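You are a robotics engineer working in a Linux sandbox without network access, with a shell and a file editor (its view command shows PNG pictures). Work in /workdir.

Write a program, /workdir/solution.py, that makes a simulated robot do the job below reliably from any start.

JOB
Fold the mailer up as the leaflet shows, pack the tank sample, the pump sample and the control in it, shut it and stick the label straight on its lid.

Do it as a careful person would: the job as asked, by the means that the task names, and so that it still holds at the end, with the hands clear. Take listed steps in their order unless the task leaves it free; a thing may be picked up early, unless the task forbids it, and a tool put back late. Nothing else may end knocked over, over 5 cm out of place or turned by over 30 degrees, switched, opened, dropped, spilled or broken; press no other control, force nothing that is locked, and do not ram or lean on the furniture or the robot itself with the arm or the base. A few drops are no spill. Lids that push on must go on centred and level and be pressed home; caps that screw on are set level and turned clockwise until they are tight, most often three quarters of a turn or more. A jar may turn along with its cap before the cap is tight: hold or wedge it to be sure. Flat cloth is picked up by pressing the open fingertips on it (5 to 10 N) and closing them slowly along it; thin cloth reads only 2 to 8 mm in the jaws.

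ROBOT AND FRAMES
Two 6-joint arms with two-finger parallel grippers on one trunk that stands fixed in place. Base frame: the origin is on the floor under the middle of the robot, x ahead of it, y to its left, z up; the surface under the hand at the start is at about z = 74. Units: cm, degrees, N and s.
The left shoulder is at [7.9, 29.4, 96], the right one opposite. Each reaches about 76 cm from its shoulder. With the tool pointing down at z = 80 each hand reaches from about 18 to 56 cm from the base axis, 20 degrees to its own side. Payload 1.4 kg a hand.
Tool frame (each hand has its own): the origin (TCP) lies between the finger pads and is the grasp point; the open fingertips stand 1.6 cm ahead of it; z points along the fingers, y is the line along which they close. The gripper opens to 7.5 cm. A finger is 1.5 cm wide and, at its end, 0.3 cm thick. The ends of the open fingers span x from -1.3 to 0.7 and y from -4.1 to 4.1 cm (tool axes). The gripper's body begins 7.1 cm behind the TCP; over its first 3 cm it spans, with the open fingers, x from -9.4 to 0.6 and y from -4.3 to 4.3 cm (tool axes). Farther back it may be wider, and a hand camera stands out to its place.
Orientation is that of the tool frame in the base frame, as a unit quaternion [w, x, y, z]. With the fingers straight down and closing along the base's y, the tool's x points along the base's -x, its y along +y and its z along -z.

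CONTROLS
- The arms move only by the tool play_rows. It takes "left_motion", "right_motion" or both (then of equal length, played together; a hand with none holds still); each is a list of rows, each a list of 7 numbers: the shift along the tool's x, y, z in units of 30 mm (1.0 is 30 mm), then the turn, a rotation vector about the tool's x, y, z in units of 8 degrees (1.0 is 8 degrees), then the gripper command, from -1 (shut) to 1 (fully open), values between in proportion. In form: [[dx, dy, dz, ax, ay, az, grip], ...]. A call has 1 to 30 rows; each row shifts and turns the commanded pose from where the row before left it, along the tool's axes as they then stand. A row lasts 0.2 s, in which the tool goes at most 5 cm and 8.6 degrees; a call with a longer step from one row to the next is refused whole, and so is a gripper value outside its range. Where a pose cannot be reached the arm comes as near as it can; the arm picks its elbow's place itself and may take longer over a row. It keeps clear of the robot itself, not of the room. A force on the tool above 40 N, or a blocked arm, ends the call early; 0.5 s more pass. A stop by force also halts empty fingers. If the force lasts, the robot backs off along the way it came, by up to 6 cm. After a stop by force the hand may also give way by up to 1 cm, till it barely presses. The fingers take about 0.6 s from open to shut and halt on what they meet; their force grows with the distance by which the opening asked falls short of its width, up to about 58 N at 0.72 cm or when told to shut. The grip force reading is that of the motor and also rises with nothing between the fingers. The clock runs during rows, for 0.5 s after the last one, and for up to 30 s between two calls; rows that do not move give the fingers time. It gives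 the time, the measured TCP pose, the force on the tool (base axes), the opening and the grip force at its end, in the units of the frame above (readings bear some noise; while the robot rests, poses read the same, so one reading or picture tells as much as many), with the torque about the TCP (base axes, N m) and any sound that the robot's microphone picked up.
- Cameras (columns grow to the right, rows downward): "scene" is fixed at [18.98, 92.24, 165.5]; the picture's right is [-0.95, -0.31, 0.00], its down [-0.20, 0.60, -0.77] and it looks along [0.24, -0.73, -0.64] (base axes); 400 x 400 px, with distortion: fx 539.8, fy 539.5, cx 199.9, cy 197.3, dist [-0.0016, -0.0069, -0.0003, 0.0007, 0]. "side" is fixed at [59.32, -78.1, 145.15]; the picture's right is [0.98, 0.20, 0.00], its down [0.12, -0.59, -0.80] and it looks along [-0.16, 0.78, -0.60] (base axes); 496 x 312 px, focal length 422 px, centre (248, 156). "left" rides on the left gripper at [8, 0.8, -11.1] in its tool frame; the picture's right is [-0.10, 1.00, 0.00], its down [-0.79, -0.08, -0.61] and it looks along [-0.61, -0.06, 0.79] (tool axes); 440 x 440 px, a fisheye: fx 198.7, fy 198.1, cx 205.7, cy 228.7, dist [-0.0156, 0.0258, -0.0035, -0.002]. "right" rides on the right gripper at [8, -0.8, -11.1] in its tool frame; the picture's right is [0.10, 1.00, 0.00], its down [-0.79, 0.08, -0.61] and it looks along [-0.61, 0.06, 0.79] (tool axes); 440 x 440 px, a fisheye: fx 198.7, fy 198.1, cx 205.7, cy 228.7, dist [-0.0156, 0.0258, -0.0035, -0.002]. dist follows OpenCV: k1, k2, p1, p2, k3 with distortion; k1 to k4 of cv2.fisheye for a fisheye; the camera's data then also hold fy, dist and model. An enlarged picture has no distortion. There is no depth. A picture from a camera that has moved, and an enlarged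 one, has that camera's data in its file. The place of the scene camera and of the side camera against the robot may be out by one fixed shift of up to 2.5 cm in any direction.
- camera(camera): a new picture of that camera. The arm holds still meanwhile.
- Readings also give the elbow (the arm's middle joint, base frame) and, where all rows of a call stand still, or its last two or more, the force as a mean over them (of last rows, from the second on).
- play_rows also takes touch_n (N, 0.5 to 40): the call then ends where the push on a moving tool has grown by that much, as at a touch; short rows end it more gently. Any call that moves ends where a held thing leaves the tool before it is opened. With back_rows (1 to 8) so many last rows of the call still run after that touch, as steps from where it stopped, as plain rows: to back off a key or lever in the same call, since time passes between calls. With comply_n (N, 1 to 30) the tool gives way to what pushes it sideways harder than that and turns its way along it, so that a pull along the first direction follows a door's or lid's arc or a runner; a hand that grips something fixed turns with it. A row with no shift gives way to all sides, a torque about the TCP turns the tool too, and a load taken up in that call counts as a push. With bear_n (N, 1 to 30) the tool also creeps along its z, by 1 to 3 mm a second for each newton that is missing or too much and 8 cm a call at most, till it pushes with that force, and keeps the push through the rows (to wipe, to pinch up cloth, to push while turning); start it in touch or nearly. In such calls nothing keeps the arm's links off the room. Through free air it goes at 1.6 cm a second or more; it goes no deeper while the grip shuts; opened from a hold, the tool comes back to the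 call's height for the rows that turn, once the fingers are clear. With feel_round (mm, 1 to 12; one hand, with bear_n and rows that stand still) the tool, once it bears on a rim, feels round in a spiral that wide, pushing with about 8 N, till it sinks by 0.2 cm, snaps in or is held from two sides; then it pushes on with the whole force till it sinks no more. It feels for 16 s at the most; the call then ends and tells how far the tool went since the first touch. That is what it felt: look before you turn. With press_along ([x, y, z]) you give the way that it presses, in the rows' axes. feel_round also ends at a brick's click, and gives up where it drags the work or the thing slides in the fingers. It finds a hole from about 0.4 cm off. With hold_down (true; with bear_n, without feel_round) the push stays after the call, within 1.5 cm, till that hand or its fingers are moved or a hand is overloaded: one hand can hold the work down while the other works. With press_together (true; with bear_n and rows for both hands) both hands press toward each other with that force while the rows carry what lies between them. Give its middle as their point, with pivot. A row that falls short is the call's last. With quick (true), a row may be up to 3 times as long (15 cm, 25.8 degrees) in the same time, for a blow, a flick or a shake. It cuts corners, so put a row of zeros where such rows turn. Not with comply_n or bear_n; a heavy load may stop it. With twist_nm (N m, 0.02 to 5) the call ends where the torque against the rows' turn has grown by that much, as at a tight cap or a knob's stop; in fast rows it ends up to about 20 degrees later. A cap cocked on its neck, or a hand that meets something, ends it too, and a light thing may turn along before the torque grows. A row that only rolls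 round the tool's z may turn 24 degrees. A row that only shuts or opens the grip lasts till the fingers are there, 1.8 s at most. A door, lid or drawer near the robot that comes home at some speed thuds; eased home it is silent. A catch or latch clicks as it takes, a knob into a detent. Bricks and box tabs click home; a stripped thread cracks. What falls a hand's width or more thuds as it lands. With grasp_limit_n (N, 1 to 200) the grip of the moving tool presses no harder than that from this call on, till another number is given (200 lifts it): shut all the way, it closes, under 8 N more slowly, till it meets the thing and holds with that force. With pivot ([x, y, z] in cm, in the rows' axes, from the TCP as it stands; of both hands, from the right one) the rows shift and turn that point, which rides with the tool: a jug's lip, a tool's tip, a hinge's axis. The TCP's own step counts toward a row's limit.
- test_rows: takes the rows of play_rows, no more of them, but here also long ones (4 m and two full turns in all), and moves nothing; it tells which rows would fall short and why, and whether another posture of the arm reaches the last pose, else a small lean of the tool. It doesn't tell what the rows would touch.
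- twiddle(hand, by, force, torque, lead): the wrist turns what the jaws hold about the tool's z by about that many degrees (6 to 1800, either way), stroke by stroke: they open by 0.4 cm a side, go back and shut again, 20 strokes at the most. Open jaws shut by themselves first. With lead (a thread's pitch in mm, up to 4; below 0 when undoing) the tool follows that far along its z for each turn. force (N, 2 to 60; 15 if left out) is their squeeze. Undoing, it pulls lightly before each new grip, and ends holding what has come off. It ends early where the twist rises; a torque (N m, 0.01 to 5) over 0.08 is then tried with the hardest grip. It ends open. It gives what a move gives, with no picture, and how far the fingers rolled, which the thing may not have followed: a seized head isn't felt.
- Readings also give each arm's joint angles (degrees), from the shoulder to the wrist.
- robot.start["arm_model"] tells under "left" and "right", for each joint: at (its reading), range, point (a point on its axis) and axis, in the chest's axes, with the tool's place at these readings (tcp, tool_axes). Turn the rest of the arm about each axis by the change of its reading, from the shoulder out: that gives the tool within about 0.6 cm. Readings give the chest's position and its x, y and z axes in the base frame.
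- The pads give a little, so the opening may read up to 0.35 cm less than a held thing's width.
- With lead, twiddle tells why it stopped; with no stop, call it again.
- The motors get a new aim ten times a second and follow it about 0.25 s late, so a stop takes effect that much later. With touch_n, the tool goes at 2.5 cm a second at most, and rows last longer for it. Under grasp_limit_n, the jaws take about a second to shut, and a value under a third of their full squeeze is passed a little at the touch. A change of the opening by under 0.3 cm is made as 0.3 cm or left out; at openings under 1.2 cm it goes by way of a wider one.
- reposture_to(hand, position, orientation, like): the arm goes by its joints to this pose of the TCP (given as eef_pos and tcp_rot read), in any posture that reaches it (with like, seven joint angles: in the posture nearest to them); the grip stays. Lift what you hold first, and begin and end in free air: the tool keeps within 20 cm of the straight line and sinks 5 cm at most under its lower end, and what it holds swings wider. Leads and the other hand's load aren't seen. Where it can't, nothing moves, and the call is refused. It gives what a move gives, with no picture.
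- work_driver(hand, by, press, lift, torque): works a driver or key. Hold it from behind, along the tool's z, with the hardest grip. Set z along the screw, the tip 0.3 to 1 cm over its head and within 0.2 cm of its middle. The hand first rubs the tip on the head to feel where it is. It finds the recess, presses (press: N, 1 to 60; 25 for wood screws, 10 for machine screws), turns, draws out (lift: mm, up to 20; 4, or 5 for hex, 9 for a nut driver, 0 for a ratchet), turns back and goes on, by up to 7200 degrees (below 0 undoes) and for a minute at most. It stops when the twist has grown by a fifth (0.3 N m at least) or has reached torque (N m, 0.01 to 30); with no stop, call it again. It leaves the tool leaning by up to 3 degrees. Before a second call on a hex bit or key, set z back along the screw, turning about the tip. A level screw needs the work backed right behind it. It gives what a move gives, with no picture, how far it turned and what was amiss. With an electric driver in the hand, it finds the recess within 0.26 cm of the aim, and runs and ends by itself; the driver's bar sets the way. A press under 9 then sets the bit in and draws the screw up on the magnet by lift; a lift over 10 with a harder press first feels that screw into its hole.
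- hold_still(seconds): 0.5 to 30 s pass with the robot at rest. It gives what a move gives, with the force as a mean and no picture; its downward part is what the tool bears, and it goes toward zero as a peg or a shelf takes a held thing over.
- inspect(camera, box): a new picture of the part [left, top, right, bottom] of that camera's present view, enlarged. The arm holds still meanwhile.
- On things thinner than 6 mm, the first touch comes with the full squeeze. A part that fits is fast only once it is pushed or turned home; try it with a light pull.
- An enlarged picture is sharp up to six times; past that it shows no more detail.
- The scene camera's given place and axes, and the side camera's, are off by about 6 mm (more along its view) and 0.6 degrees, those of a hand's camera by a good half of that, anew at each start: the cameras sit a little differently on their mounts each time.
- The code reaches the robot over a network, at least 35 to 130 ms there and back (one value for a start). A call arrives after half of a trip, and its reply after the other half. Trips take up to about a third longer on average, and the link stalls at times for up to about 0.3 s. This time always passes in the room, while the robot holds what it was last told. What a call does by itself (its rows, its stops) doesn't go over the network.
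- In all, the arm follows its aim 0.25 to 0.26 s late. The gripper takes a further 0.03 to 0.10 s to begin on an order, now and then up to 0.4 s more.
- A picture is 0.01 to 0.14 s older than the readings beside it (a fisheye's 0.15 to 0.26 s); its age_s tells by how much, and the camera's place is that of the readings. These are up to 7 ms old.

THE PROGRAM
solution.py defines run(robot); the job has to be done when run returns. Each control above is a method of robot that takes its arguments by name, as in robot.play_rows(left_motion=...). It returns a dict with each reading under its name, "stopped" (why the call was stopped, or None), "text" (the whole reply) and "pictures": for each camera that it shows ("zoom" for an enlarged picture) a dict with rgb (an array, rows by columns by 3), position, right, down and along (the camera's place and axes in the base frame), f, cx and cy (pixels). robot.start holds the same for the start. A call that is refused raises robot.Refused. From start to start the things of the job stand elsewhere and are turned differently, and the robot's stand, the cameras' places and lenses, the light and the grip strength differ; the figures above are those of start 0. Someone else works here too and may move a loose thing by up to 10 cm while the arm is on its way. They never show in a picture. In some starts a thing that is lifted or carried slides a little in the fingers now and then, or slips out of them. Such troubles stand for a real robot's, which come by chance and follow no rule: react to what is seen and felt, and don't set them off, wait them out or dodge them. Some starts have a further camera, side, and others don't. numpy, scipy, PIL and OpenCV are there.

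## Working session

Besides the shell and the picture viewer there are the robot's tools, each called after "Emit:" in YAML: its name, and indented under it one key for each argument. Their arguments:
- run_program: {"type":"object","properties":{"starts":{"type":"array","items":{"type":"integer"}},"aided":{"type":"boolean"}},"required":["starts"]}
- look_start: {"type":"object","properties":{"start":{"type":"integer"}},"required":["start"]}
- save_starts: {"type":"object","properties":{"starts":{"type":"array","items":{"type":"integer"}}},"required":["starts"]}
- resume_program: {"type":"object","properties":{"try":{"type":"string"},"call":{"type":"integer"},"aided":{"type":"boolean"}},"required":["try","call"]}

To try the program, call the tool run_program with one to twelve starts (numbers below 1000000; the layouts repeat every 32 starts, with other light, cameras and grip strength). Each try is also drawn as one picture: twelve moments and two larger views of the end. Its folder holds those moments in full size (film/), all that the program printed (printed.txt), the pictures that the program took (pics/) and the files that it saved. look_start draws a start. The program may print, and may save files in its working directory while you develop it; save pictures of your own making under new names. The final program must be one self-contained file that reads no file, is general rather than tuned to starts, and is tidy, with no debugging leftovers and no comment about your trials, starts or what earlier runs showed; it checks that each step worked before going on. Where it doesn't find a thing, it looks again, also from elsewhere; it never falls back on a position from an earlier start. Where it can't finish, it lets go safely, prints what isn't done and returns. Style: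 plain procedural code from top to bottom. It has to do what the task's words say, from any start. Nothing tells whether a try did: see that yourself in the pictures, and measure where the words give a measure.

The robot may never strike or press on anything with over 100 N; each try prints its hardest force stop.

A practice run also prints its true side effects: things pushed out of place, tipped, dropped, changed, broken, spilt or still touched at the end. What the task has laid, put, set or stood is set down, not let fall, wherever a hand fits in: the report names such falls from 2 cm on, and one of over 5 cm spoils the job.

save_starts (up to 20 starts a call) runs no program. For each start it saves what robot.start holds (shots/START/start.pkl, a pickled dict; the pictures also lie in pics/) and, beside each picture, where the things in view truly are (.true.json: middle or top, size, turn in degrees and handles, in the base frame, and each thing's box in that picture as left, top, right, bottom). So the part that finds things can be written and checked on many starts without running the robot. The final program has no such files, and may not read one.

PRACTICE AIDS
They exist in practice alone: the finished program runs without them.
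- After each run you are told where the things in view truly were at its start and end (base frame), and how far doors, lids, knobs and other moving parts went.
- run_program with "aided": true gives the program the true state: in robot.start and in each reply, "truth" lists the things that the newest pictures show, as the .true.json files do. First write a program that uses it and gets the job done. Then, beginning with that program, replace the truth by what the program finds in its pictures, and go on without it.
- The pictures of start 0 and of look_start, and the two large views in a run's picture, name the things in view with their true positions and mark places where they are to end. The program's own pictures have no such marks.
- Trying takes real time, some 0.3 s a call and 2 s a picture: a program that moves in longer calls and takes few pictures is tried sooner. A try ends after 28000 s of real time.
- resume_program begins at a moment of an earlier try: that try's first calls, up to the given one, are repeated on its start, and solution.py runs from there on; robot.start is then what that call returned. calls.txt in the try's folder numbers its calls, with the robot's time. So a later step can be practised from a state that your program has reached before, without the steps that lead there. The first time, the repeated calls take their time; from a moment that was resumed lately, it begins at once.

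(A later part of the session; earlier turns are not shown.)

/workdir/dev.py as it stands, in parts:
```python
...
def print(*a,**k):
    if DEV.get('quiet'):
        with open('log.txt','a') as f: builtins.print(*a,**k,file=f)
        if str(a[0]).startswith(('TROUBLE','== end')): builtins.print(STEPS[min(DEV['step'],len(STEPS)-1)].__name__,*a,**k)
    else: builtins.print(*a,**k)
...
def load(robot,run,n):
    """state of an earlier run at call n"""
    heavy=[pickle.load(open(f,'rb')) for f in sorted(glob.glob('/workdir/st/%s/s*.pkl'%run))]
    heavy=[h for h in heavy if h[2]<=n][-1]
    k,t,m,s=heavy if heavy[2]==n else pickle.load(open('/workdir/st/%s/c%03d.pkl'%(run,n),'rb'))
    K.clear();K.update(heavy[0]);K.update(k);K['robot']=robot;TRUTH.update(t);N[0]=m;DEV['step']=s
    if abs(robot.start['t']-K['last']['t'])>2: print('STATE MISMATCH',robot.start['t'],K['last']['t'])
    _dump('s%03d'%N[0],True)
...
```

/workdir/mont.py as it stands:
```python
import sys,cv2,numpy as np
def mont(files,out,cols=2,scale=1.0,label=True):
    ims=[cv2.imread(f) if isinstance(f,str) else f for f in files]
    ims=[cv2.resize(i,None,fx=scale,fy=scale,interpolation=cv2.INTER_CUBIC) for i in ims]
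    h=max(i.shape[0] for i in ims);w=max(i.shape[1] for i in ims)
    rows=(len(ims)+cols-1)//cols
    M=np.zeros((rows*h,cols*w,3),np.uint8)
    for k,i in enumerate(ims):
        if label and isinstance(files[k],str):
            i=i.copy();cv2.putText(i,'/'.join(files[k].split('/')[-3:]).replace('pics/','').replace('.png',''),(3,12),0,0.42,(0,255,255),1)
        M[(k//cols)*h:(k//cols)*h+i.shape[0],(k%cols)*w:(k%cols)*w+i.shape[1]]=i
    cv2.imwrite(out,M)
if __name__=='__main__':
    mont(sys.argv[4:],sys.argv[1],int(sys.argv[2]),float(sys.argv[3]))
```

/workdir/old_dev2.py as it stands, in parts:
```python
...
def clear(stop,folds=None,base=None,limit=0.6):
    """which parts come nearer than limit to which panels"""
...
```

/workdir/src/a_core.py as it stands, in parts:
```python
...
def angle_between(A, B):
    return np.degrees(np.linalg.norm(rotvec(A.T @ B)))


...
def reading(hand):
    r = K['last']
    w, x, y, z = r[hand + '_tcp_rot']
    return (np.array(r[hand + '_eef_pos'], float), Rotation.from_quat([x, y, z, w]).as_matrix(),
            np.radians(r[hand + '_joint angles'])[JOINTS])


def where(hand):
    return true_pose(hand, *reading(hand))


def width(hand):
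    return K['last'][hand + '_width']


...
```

```bash
cd /workdir; sed -n 300,326p runs/110_start29/calls.txt | tr '\n' ';'; ls runs/110_start29/pics | grep png | tail -24 | tr '\n' ' '; python3 mont.py v/a.png 5 0.9 $(ls runs/110_start29/pics/*.png | tail -22 | head -15)
```

```text
300 448.3 s play_rows;301 450.1 s play_rows;302 451.3 s play_rows;303 452.5 s play_rows;304 454.3 s play_rows;305 454.4 s camera;306 454.6 s inspect;307 454.7 s inspect;308 461.8 s play_rows;309 461.9 s camera;310 463.8 s play_rows;311 466.4 s play_rows;312 468.0 s play_rows;313 470.2 s play_rows;314 471.4 s play_rows;315 473.6 s play_rows;316 473.7 s inspect;317 473.8 s inspect;318 476.4 s play_rows;319 478.2 s play_rows;320 479.4 s play_rows;321 480.8 s play_rows;322 482.6 s play_rows;323 482.7 s camera;324 482.8 s inspect;325 482.9 s inspect;326 488.4 s play_rows;317_zoom.png 318_left.png 320_scene.png 321_side.png 322_left.png 328_left.png 336_zoom.png 337_zoom.png 343_left.png 344_zoom.png 345_zoom.png 347_left.png 355_zoom.png 356_zoom.png 362_left.png 363_zoom.png 364_zoom.png 366_left.png 367_scene.png 368_side.png 370_scene.png 371_side.png 372_left.png 373_zoom.png 
```

View /workdir/v/a.png

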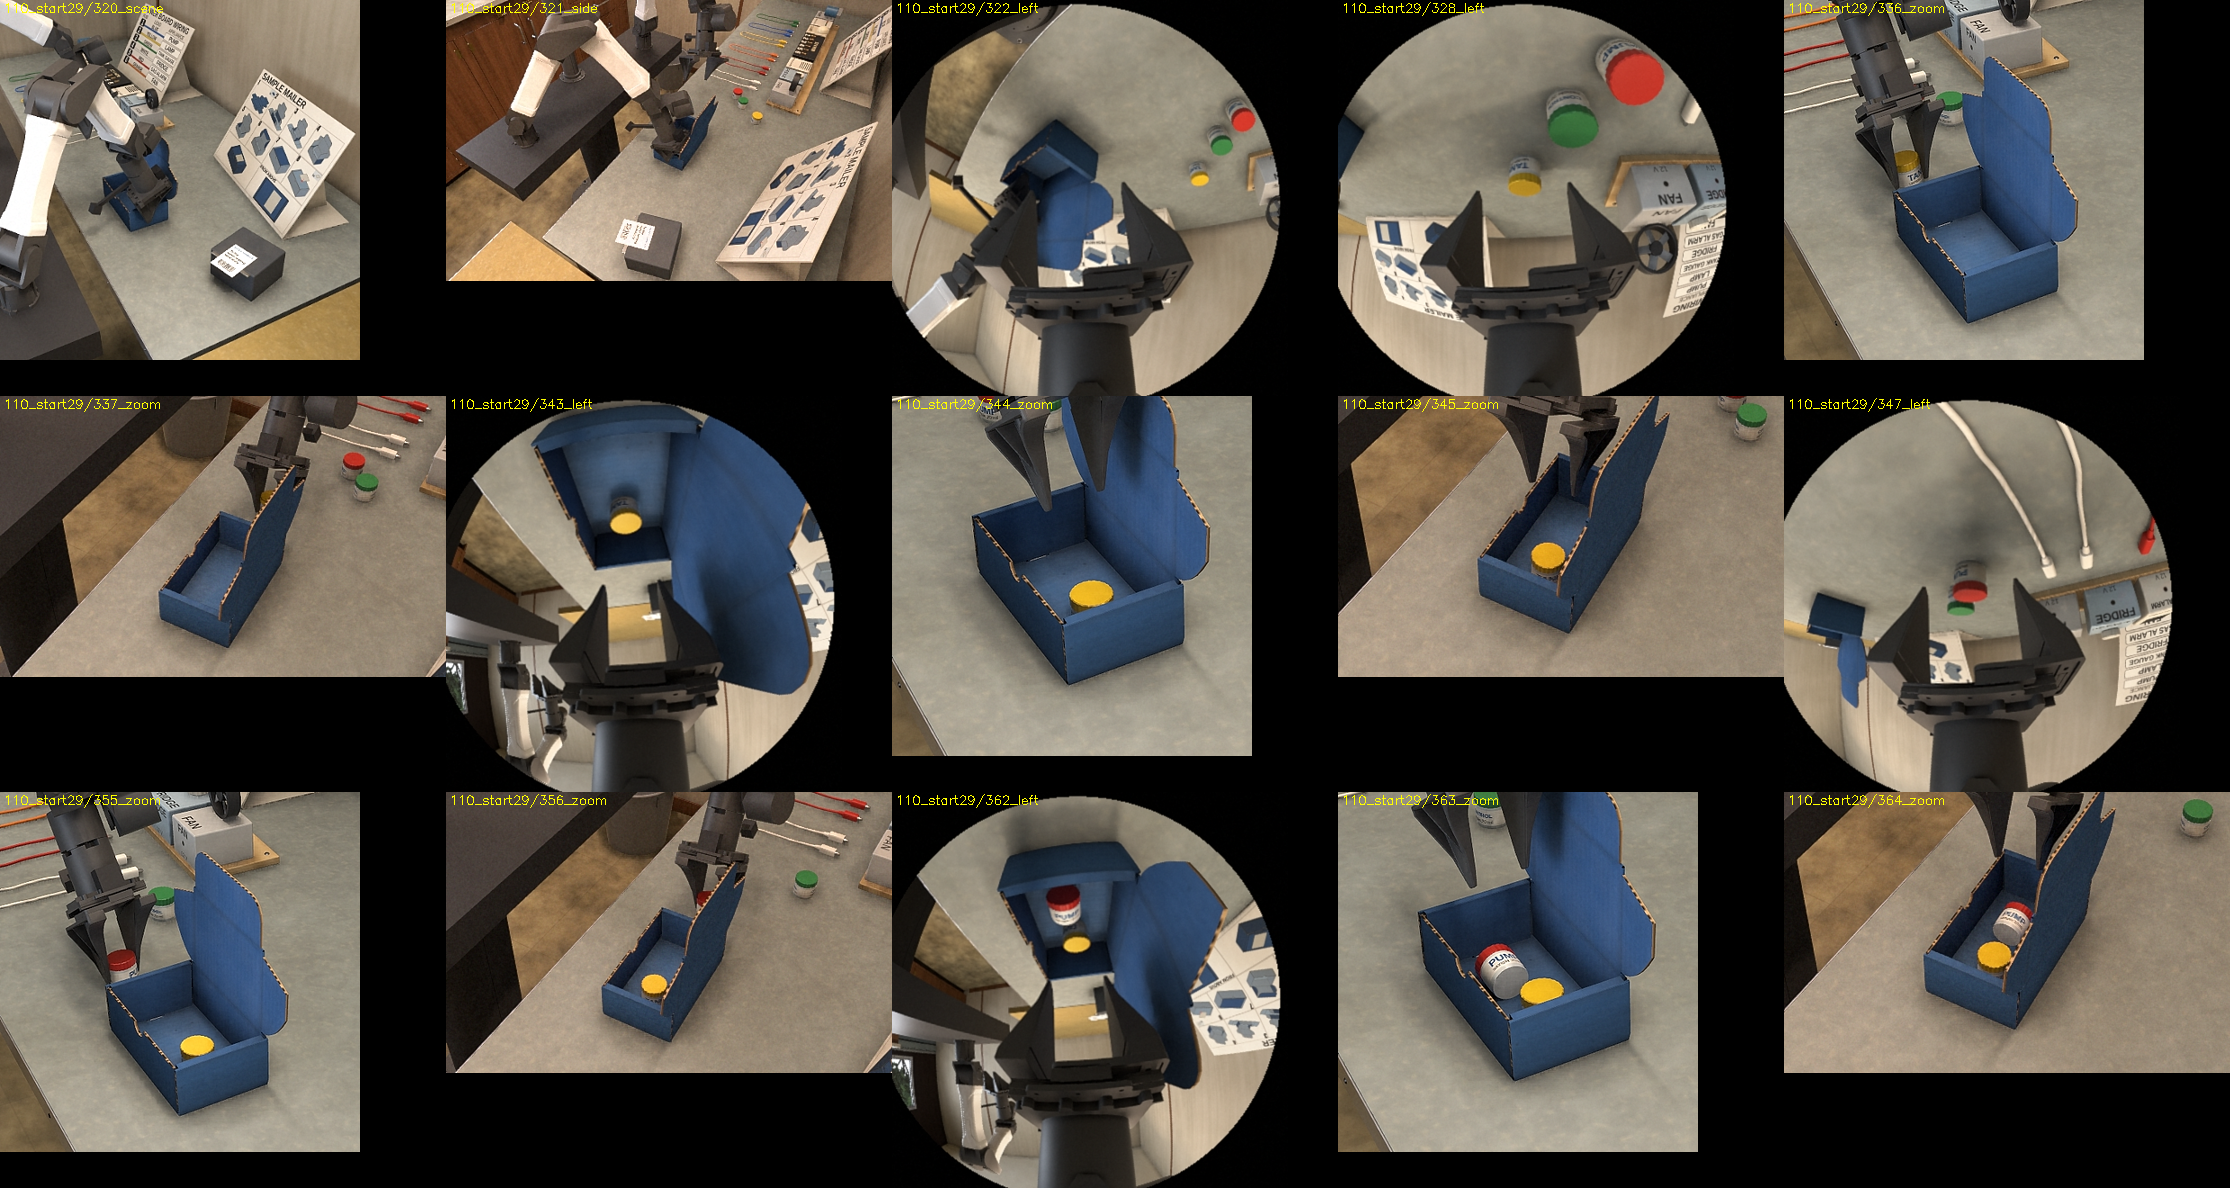

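```bash
cd /workdir; python - <<'EOF'
from dev import *
class R_: pass
for n in (299,309,310,311,312,313,315,317,318,319,320,321,322,325):
    k,t,m,s=pickle.load(open('st/110_29/c%03d.pkl'%n,'rb'));h=pickle.load(open('st/110_29/s274.pkl','rb'))[0];K.clear();K.update(h);K.update(k)
    p,R=where('left');j=t['pump sample' if n>300 else 'tank sample']
    print(n,'tcp',p-np.r_[K['toff'][:2],0],'lag',lag('left')[:3],'lean %.0f az %.0f'%(np.degrees(np.arccos(-R[2,2])),np.degrees(np.arctan2(R[1,2],R[0,2]))),'w',width('left'),j['n'],j['centre'],j['tilt'],np.round(K['last']['left_wrist_force']))
print(t['pump sample'])
EOF
```

```text
299 tcp [40.18 16.89 76.84] lag [0.16 -0.41 1.66] lean 36 az -83 w 3.4 299 [40.0, 17.3, 76.6] 8 [2 -1 -2]
309 tcp [43.7 36.12 79.21] lag [0.1 -0.71 3.86] lean 33 az -34 w 7.49 309 [46.9, 33.9, 75.7] 0 [-2 0 1]
310 tcp [46.04 34.16 75.75] lag [1.27 -0.63 1.15] lean 30 az -34 w 5.51 310 [46.9, 33.9, 75.7] 0 [-17 1 25]
311 tcp [46.46 34.95 75.64] lag [0.85 -1.43 1.26] lean 29 az -30 w 3.43 311 [47.3, 34.6, 75.7] 0 [-11 3 21]
312 tcp [46.03 35.33 77.2] lag [0.43 -0.38 4.3] lean 32 az -35 w 3.43 312 [46.9, 34.5, 77.1] 3 [5 1 -4]
313 tcp [44.87 20.16 79.41] lag [0.43 -0.9 2.09] lean 34 az -59 w 3.43 313 [45.4, 19.3, 79.4] 5 [3 1 -2]
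315 tcp [39.96 16.81 76.88] lag [0.17 -0.29 1.62] lean 36 az -81 w 3.43 315 [39.9, 15.8, 76.9] 8 [3 0 -2]
317 tcp [39.96 16.81 76.88] lag [0.17 -0.29 1.62] lean 36 az -81 w 3.43 317 [39.9, 15.8, 76.9] 8 [3 0 -2]
318 tcp [40.86 1.18 84.93] lag [0.32 -1.23 -0.83] lean 36 az -82 w 3.43 318 [41.0, 0.1, 85.0] 8 [-6 3 0]
319 tcp [41.19 0.18 79.31] lag [0 -0.23 -1.31] lean 36 az -82 w 3.43 319 [41.3, -0.9, 79.4] 9 [-1 1 1]
320 tcp [41.32 -0.14 79.22] lag [-0.13 0.09 -2.02] lean 37 az -81 w 3.43 320 [41.5, -1.2, 79.4] 10 [-2 3 6]
321 tcp [41.06 0.08 78.41] lag [0.13 -0.13 -1.21] lean 37 az -82 w 4.42 321 [40.3, 2.5, 76.1] 88 [-1 0 1]
322 tcp [40.59 3.23 86.88] lag [0.26 -1.41 -0.15] lean 36 az -82 w 4.42 322 [40.3, 2.5, 76.1] 88 [-1 0 -1]
325 tcp [40.59 3.23 86.88] lag [0.26 -1.41 -0.15] lean 36 az -82 w 4.42 325 [40.3, 2.5, 76.1] 88 [-1 0 -1]
{'name': 'pump sample', 'centre': [40.3, 2.5, 76.1], 'size': [3.6, 3.6, 3.4], 'yaw': -177.0, 'tilt': 88, 'foot_top_z': [74.0, 78.1], 'n': 325}
```

```bash
cd /workdir; cat > t_lag.py <<'EOF'
from dev import *
import sys
run,a,b=sys.argv[1],int(sys.argv[2]),int(sys.argv[3]);prev=None
for n in range(a,b):
    k,t,m,s=pickle.load(open('st/%s/c%03d.pkl'%(run,n),'rb'));K.clear();K.update(k)
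    o=[]
    for h in HANDS:
        p,R,q=reading(h);c,C,_=K['command'][h]
        o.append('%s %s %.1f push%.0f'%(h[0],np.round(c-p,1),angle_between(R,C),np.linalg.norm(K['push'][h][:3])))
    if o!=prev: print(n,*o,[l for l in K['last']['text'].split('\n') if 'allow' in l or 'stopped' in l][:1])
    prev=o
EOF
python t_lag.py 110_29 200 312 | cut -c1-260 | awk 'NR%3==0 || /allow/' | head -50
```

```text
200 l [-1.6 1.1 -3.3] 7.9 push10 r [-0.8 0.4 -0.6] 1.1 push4 ["right joints allow a turn about the tool's z of: [70.0, -160.0]"]
201 l [-1.7 1.1 -3.3] 7.9 push10 r [-0.9 -0.2 -1.4] 2.7 push4 ["right joints allow a turn about the tool's z of: [70.0, -160.0]"]
202 l [-1.7 1.1 -3.3] 7.9 push10 r [-1.1 -1.1 -1.4] 4.4 push6 ["right joints allow a turn about the tool's z of: [80.0, -160.0]"]
203 l [-1.7 1.1 -3.3] 8.0 push10 r [-0.4 -1 -1.1] 3.2 push5 ["right joints allow a turn about the tool's z of: [90.0, -150.0]"]
204 l [-1.7 1 -3.3] 8.0 push10 r [-0.2 -0.4 -0.6] 5.2 push3 ["right joints allow a turn about the tool's z of: [90.0, -150.0]"]
205 l [-1.7 1 -3.3] 8.1 push10 r [-0.1 -0.4 -0.6] 4.9 push3 ["right joints allow a turn about the tool's z of: [90.0, -150.0]"]
206 l [-1.7 1 -3.3] 8.1 push10 r [0.5 0.2 0.5] 4.1 push0 ["right joints allow a turn about the tool's z of: [90.0, -150.0]"]
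207 l [-1.7 1 -3.3] 8.1 push10 r [0.1 0.3 0.2] 1.1 push0 ["right joints allow a turn about the tool's z of: [90.0, -150.0]"]
208 l [-1.7 1 -3.3] 8.1 push10 r [-0.1 -0.1 -0.2] 0.2 push0 ["right joints allow a turn about the tool's z of: [80.0, -160.0]"]
212 l [-1.7 1.1 -3.3] 8.0 push10 r [0.1 0.2 -0.2] 0.3 push0 ["right joints allow a turn about the tool's z of: [90.0, -150.0]"]
213 l [-1.7 1.1 -3.3] 8.0 push10 r [0.1 -0.1 -0.2] 0.3 push0 ["right joints allow a turn about the tool's z of: [90.0, -150.0]"]
214 l [-1.7 1.1 -3.3] 8.0 push10 r [0.2 0.1 -0.2] 0.5 push0 ["right joints allow a turn about the tool's z of: [90.0, -150.0]"]
215 l [-1.7 1.1 -3.3] 8.0 push10 r [-2.4 -2.2 -3.8] 7.4 push10 ["right joints allow a turn about the tool's z of: [90.0, -150.0]"]
216 l [0 -0.1 0.3] 0.6 push0 r [-2.4 -2.1 -3.8] 7.3 push10 ["left joints allow a turn about the tool's z of: [50.0, -190.0]"]
217 l [0 -0.1 0.3] 0.6 push0 r [-2.4 -2.1 -3.8] 7.4 push10 ["left joints allow a turn about the tool's z of: [50.0, -190.0]"]
218 l [0.3 0.2 0.5] 0.6 push0 r [-2.4 -2.2 -3.7] 7.4 push10 ["left joints allow a turn about the tool's z of: [20.0, -220.0]"]
219 l [0.2 0.3 0.5] 0.5 push0 r [-0.1 0.1 0.3] 0.5 push0 ["right joints allow a turn about the tool's z of: [90.0, -150.0]"]
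220 l [0.2 0.3 0.5] 0.5 push0 r [0.1 0 0.3] 0.8 push0 ["right joints allow a turn about the tool's z of: [80.0, -150.0]"]
221 l [0.2 0.3 0.5] 0.4 push0 r [-2.4 -1.7 -2.6] 6.4 push10 ["right joints allow a turn about the tool's z of: [90.0, -150.0]"]
225 l [-0.1 0.2 0] 0.3 push0 r [-2.5 -1.7 -2.6] 6.5 push10 ["left joints allow a turn about the tool's z of: [110.0, -130.0]"]
229 l [0.2 0.1 -0.1] 0.2 push0 r [-2.5 -1.7 -2.6] 6.5 push10 ["left joints allow a turn about the tool's z of: [140.0, -100.0]"]
230 l [0.1 0.3 0.2] 0.5 push1 r [-2.8 -1.8 -2.7] 7.3 push10 ["left joints allow a turn about the tool's z of: [140.0, -100.0]"]
231 l [-0.4 0.2 0.2] 0.6 push2 r [-2.3 -1.9 -2.5] 6.5 push10 ["left joints allow a turn about the tool's z of: [140.0, -100.0]"]
232 l [-1 -0.1 0.1] 2.3 push3 r [-1.8 -1.9 -2.3] 5.9 push10 ["left joints allow a turn about the tool's z of: [140.0, -100.0]"]
233 l [-0.9 -0.2 -0.1] 1.7 push3 r [-1.7 -1.6 -2.1] 5.4 push10 ["left joints allow a turn about the tool's z of: [150.0, -90.0]"]
234 l [-0.5 -0.3 0.1] 1.0 push3 r [-1.7 -1.4 -2.1] 4.9 push10 ["left joints allow a turn about the tool's z of: [150.0, -90.0]"]
235 l [0 -0.3 0.3] 0.5 push4 r [-1.8 -1.3 -2.1] 4.8 push10 ["left joints allow a turn about the tool's z of: [160.0, -80.0]"]
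236 l [0.2 -0.3 0.4] 0.8 push3 r [-2.2 -1.3 -2.3] 5.7 push10 ["left joints allow a turn about the tool's z of: [160.0, -70.0]"]
237 l [0.1 -0.1 0.1] 0.6 push2 r [-2.4 -1.4 -2.3] 6.2 push10 ["left joints allow a turn about the tool's z of: [170.0, -70.0]"]
238 l [0.3 -0.1 0.2] 1.0 push1 r [-2.8 -1.5 -2.6] 7.3 push10 ["left joints allow a turn about the tool's z of: [170.0, -70.0]"]
239 l [0.6 -0.2 0.4] 1.3 push2 r [-2.8 -1.5 -2.6] 7.3 push10 ["left joints allow a turn about the tool's z of: [170.0, -70.0]"]
240 l [0.6 -0.2 0.3] 1.3 push2 r [-2.8 -1.5 -2.6] 7.3 push10 ["left joints allow a turn about the tool's z of: [170.0, -70.0]"]
241 l [0.1 0.1 -0.1] 0.4 push0 r [-2.6 -1.7 -2.5] 6.9 push10 ["left joints allow a turn about the tool's z of: [150.0, -90.0]"]
242 l [0.1 -0.2 0.1] 0.3 push0 r [-2.6 -1.7 -2.4] 6.9 push10 ["left joints allow a turn about the tool's z of: [140.0, -100.0]"]
246 l [0.2 -0.2 -0.1] 0.3 push0 r [-2.7 -1.7 -2.4] 6.9 push10 ["left joints allow a turn about the tool's z of: [60.0, -190.0]"]
247 l [1.2 -0.5 0.5] 2.6 push1 r [-2.7 -1.7 -2.4] 6.9 push10 ["left joints allow a turn about the tool's z of: [50.0, -190.0]"]
248 l [0.7 -1.1 0.6] 2.9 push2 r [-3.1 -1.2 -2.4] 7.8 push10 ["left joints allow a turn about the tool's z of: [60.0, -180.0]"]
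249 l [0.1 -0.7 0.1] 1.4 push2 r [-3.1 -1.1 -2.4] 7.4 push10 ["left joints allow a turn about the tool's z of: [60.0, -180.0]"]
250 l [0.1 0 0.2] 0.3 push0 r [-3.1 -1.1 -2.4] 7.4 push10 ["left joints allow a turn about the tool's z of: [60.0, -180.0]"]
251 l [0.3 -0.1 0.2] 0.5 push0 r [-3.1 -1.1 -2.4] 7.4 push10 ["left joints allow a turn about the tool's z of: [40.0, -200.0]"]
255 l [0.1 -0.1 0.3] 0.5 push0 r [-3.1 -1.1 -2.4] 7.4 push10 ["left joints allow a turn about the tool's z of: [110.0, -130.0]"]
259 l [-0.1 0 -0.1] 0.7 push0 r [-3.1 -1.1 -2.4] 7.4 push10 ["left joints allow a turn about the tool's z of: [130.0, -110.0]"]
260 l [-0.1 0 -0.1] 0.7 push0 r [0.1 0.2 0.4] 0.8 push0 ["right joints allow a turn about the tool's z of: [90.0, -150.0]"]
261 l [-0.3 -0.3 -0.2] 0.8 push0 r [0 0.2 0.4] 1.1 push0 ["left joints allow a turn about the tool's z of: [140.0, -100.0]"]
262 l [-0.2 -0.4 0.1] 0.9 push0 r [0 0.3 -0.2] 0.8 push0 ["left joints allow a turn about the tool's z of: [150.0, -90.0]"]
263 l [-0.2 -0.4 0.1] 0.9 push0 r [-2.4 -1 -2.5] 5.9 push10 ["right joints allow a turn about the tool's z of: [90.0, -150.0]"]
264 l [0.1 -0.2 0.1] 0.3 push2 r [-2.3 -1.1 -2.4] 5.9 push10 ["left joints allow a turn about the tool's z of: [160.0, -80.0]"]
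265 l [-0.5 -0.3 -0.4] 1.1 push4 r [-2.3 -1.1 -2.4] 5.9 push10 ["left joints allow a turn about the tool's z of: [170.0, -70.0]"]
266 l [-1.1 0.3 -1.7] 3.6 push4 r [-2.5 -0.9 -2.4] 6.1 push10 ["left joints allow a turn about the tool's z of: [170.0, -70.0]"]
267 l [-1.4 1.3 -1.4] 4.8 push6 r [-2.5 -1 -2.4] 6.1 push10 ["left joints allow a turn about the tool's z of: [160.0, -80.0]"]
```

```bash
cd /workdir; sed -i "s/\[l for l in K\['last'\]\['text'\].split('\\\\n') if 'allow' in l or 'stopped' in l\]\[:1\]/*[l for l in K['last']['text'].split('\\\\n') if 'reach' in l or 'stopped' in l][:1]/" t_lag.py; python t_lag.py 110_29 272 310 | cut -c1-160; python - <<'EOF'
import pickle
print(pickle.load(open('st/110_29/c308.pkl','rb'))[0]['last']['text'])
EOF
```

```text
272 l [0.3 0 0.5] 8.8 push0 r [-2.6 -1 -2.3] 6.3 push10
273 l [0.3 -0.1 0.5] 8.5 push0 r [-2.6 -1 -2.3] 6.3 push10
274 l [0 -1 -0.1] 8.4 push0 r [-2.6 -1 -2.3] 6.3 push10
275 l [0.1 -2 1.1] 7.8 push0 r [-2.6 -1 -2.3] 6.3 push10
276 l [0.1 -2 1.1] 7.8 push0 r [0.1 0.5 0.4] 0.9 push0
277 l [0.1 -2 1.1] 7.8 push0 r [0.1 0.3 0] 0.4 push0
278 l [0.1 -2 1.1] 7.8 push0 r [-2.2 -1.4 -2.5] 5.9 push10
282 l [0.2 -2 1.4] 8.1 push0 r [-2.2 -1.4 -2.5] 5.9 push10
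286 l [0.2 -2 1.5] 8.1 push0 r [0.3 0.2 0.3] 0.9 push0
287 l [0.2 -2 1.5] 8.1 push0 r [0.3 0.3 0.3] 0.9 push0
288 l [0.2 -2 1.4] 8.1 push0 r [-0.2 -0.2 0.1] 0.3 push0
289 l [0.2 -2 1.4] 8.1 push0 r [-0.1 0.3 -0.1] 0.4 push0
290 l [0.6 -1 2.3] 8.2 push0 r [0 0.3 -0.1] 0.3 push0
292 l [0.6 -0.1 1.1] 8.2 push0 r [0 0.3 -0.1] 0.3 push0
293 l [-0.6 -0.1 1.2] 8.0 push0 r [0 0.3 -0.1] 0.4 push0
294 l [0.4 -0.1 2.4] 8.0 push0 r [0 0.3 -0.1] 0.4 push0
295 l [0.3 -0.3 2] 7.8 push0 r [0 0.2 -0.1] 0.4 push0
296 l [0.4 -0.3 2] 7.8 push0 r [0 0.2 -0.1] 0.2 push0
297 l [0.2 -0.4 1.7] 7.8 push0 r [0 0.2 -0.1] 0.2 push0
300 l [0.1 -1.3 -1.4] 8.0 push0 r [0 0.2 -0.1] 0.2 push0
301 l [0.1 -0.3 -1.7] 8.0 push0 r [0 0.2 -0.1] 0.2 push0
302 l [0 -0.2 -1.7] 8.3 push2 r [0 0.2 -0.1] 0.2 push0
303 l [0.3 -0.5 -1.1] 7.4 push0 r [0 0.2 -0.1] 0.2 push0
304 l [0.3 -1.5 -0.6] 7.6 push0 r [0 0.2 -0.1] 0.2 push0
308 l [0.2 -0.7 3.9] 8.1 push0 r [0 0.2 -0.1] 0.2 push0
t: 461.8
left_eef_pos: [43.85, 36.0, 78.98]
left_tcp_rot: [0.257, 0.256, 0.927, -0.093]
left_wrist_force: [-1.5, 0.0, 1.1]
left_moment: [-0.04, 0.02, -0.03]
left_width: 7.49
left_gripper_force: 0.0
left_joint angles: [-15.1, 27.1, 0.0, 119.7, 11.8, 66.1, -41.3]
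left_elbow: [19.5, 33.62, 119.5]
right_eef_pos: [1.44, -51.61, 98.45]
right_tcp_rot: [0.01, 0.489, 0.871, -0.043]
right_wrist_force: [1.4, -0.2, 0.8]
right_moment: [-0.02, 0.04, -0.02]
right_width: 7.49
right_gripper_force: 0.0
right_joint angles: [-94.3, -8.4, 0.0, 111.0, 72.4, 91.1, -35.8]
right_elbow: [6.11, -28.2, 122.1]
left joints allow a turn about the tool's z of: [70.0, -170.0]
chest position: [0.01, -0.01, 96.0]
chest axes: [[1.0, 0.0, 0.0], [0.0, 1.0, 0.0], [0.0, 0.0, 1.0]]
```

```bash
cd /workdir; python t_lag.py 110_29 267 274 | cut -c1-160; python - <<'EOF'
import pickle
for n in (269,270,271,272):
    k=pickle.load(open('st/110_29/c%03d.pkl'%n,'rb'))[0];print(n,[l for l in k['last']['text'].split('\n') if not l.startswith(('right','chest','left_e','left_m'))])
EOF
cat > t_txt.py <<'EOF'
import pickle,glob,collections,re
c=collections.Counter()
for f in glob.glob('st/1*_*/c*.pkl'):
    for l in pickle.load(open(f,'rb'))[0]['last']['text'].split('\n'):
        if not l.startswith(('left_','right_','chest','t:')): c[re.sub(r'-?[\d.]+','N',l)[:150]]+=1
for k,v in c.most_common(20): print(v,k)
EOF
python t_txt.py
```

```text
267 l [-1.4 1.3 -1.4] 4.8 push6 r [-2.5 -1 -2.4] 6.1 push10
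268 l [-0.7 1.1 -1.1] 3.7 push5 r [-2.5 -1 -2.3] 6.1 push10
269 l [-0.1 0.3 -0.9] 9.4 push3 r [-2.5 -1 -2.3] 6.2 push10
270 l [-0.1 0.4 -0.8] 9.3 push3 r [-2.5 -1 -2.3] 6.2 push10
271 l [-2.3 1.4 -3.1] 11.8 push12 r [-2.6 -1 -2.3] 6.3 push10
272 l [0.3 0 0.5] 8.8 push0 r [-2.6 -1 -2.3] 6.3 push10
273 l [0.3 -0.1 0.5] 8.5 push0 r [-2.6 -1 -2.3] 6.3 push10
269 ['t: 406.8', 'left_tcp_rot: [0.264, 0.028, 0.964, 0.031]', 'left_wrist_force: [-2.0, 2.1, 2.8]', 'left_width: 0.99', 'left_gripper_force: 3.3', 'left_joint angles: [41.0, 36.0, 0.0, 109.4, 12.1, 111.7, 33.4]', "left joints allow a turn about the tool's z of: [0.0, -80.0]"]
270 ['t: 408.6', 'left_tcp_rot: [0.264, 0.026, 0.964, 0.033]', 'left_wrist_force: [-1.2, 0.6, 3.0]', 'left_width: 0.96', 'left_gripper_force: 8.1', 'left_joint angles: [41.0, 36.3, 0.0, 109.1, 12.4, 111.8, 33.6]', "left joints allow a turn about the tool's z of: [0.0, -80.0]"]
271 ['t: 410.1', 'left_tcp_rot: [0.257, 0.029, 0.965, 0.035]', 'left_wrist_force: [-2.9, 3.1, 11.8]', 'left_width: 0.99', 'left_gripper_force: 8.6', 'left_joint angles: [41.0, 37.4, 0.0, 108.3, 12.7, 111.5, 33.4]', "left joints allow a turn about the tool's z of: [20.0, -80.0]", 'heard: click']
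272 ['t: 411.3', 'left_tcp_rot: [0.267, 0.026, 0.963, 0.033]', 'left_wrist_force: [4.8, -5.0, -3.8]', 'left_width: 0.96', 'left_gripper_force: 8.1', 'left_joint angles: [40.8, 36.8, 0.0, 109.3, 11.3, 112.0, 33.3]', "left joints allow a turn about the tool's z of: [0.0, -80.0]"]
614 right joints allow a turn about the tool's z of: [N, N]
281 left joints allow a turn about the tool's z of: [N, N]
2 stops so far: N, the hardest at N N
2 heard: click
1 stopped in row N (right hand): the force on the tool passed its limit at N N (the readings are from after the stop); the commanded pose is now the mea
```

```bash
cd /workdir; python - <<'EOF'
from dev import *
for run,a,b in (('110_0',44,71),('110_29',79,122)):
  for n in range(a,b):
    k,t,m,s=pickle.load(open('st/%s/c%03d.pkl'%(run,n),'rb'))
    if np.linalg.norm(k['push']['right'])>5 or k['last']['stopped' if 'stopped' in k['last'] else 't'] and 'stopped' in k['last']['text']: print(run,n,np.round(k['push']['right'][2]),np.round(k['last']['right_wrist_force']),np.round(k['last']['right_joint angles']),k['last']['right_width'],k['last']['right_gripper_force'])
EOF
```

```text
110_0 45 -16.0 [-2 -2 17] [53 44 0 97 38 92 -30] 7.49 0.0
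110_0 46 -16.0 [0 0 15] [53 44 0 96 38 92 -30] 6.94 11.2
110_0 47 -26.0 [-1 0 24] [46 54 0 79 58 77 -39] 6.79 12.6
110_0 56 -16.0 [-1 -2 17] [53 44 0 96 39 91 -30] 7.49 0.0
110_0 57 -16.0 [0 1 17] [53 45 0 95 40 92 -30] 6.83 12.2
110_0 58 -26.0 [-5 -1 22] [40 70 0 53 83 64 -50] 5.42 5.5
110_0 67 -16.0 [-2 0 17] [52 45 0 95 39 91 -32] 7.45 0.1
110_0 68 -16.0 [-1 -1 16] [52 45 0 95 39 92 -32] 6.67 8.2
110_0 69 0.0 [2 2 0] [40 66 0 57 80 66 -48] 5.34 0.0
110_29 81 -16.0 [-2 0 16] [55 36 0 111 27 91 -34] 7.49 0.1
110_29 82 -16.0 [-2 0 16] [55 36 0 110 28 91 -34] 6.86 9.2
110_29 83 -26.0 [-2 1 21] [48 46 0 92 50 77 -43] 6.67 9.0
110_29 92 -16.0 [0 1 18] [55 36 0 111 28 90 -34] 7.46 0.0
110_29 93 -16.0 [1 2 17] [55 36 0 110 28 91 -34] 6.9 13.0
110_29 94 -26.0 [4 5 20] [42 62 0 68 76 67 -54] 5.38 13.4
110_29 103 -16.0 [-1 -1 18] [54 37 0 109 29 90 -36] 7.46 0.1
110_29 104 -16.0 [0 2 16] [54 37 0 109 29 91 -36] 6.57 11.6
110_29 105 -26.0 [-2 0 18] [41 64 0 65 77 67 -55] 5.15 7.2
110_29 114 -16.0 [-2 1 18] [52 38 0 108 29 90 -37] 7.49 0.1
110_29 115 -16.0 [-1 3 18] [52 38 0 107 30 91 -37] 6.17 2.8
110_29 116 -26.0 [7 5 16] [40 66 0 60 75 70 -56] 1.19 2.1
```

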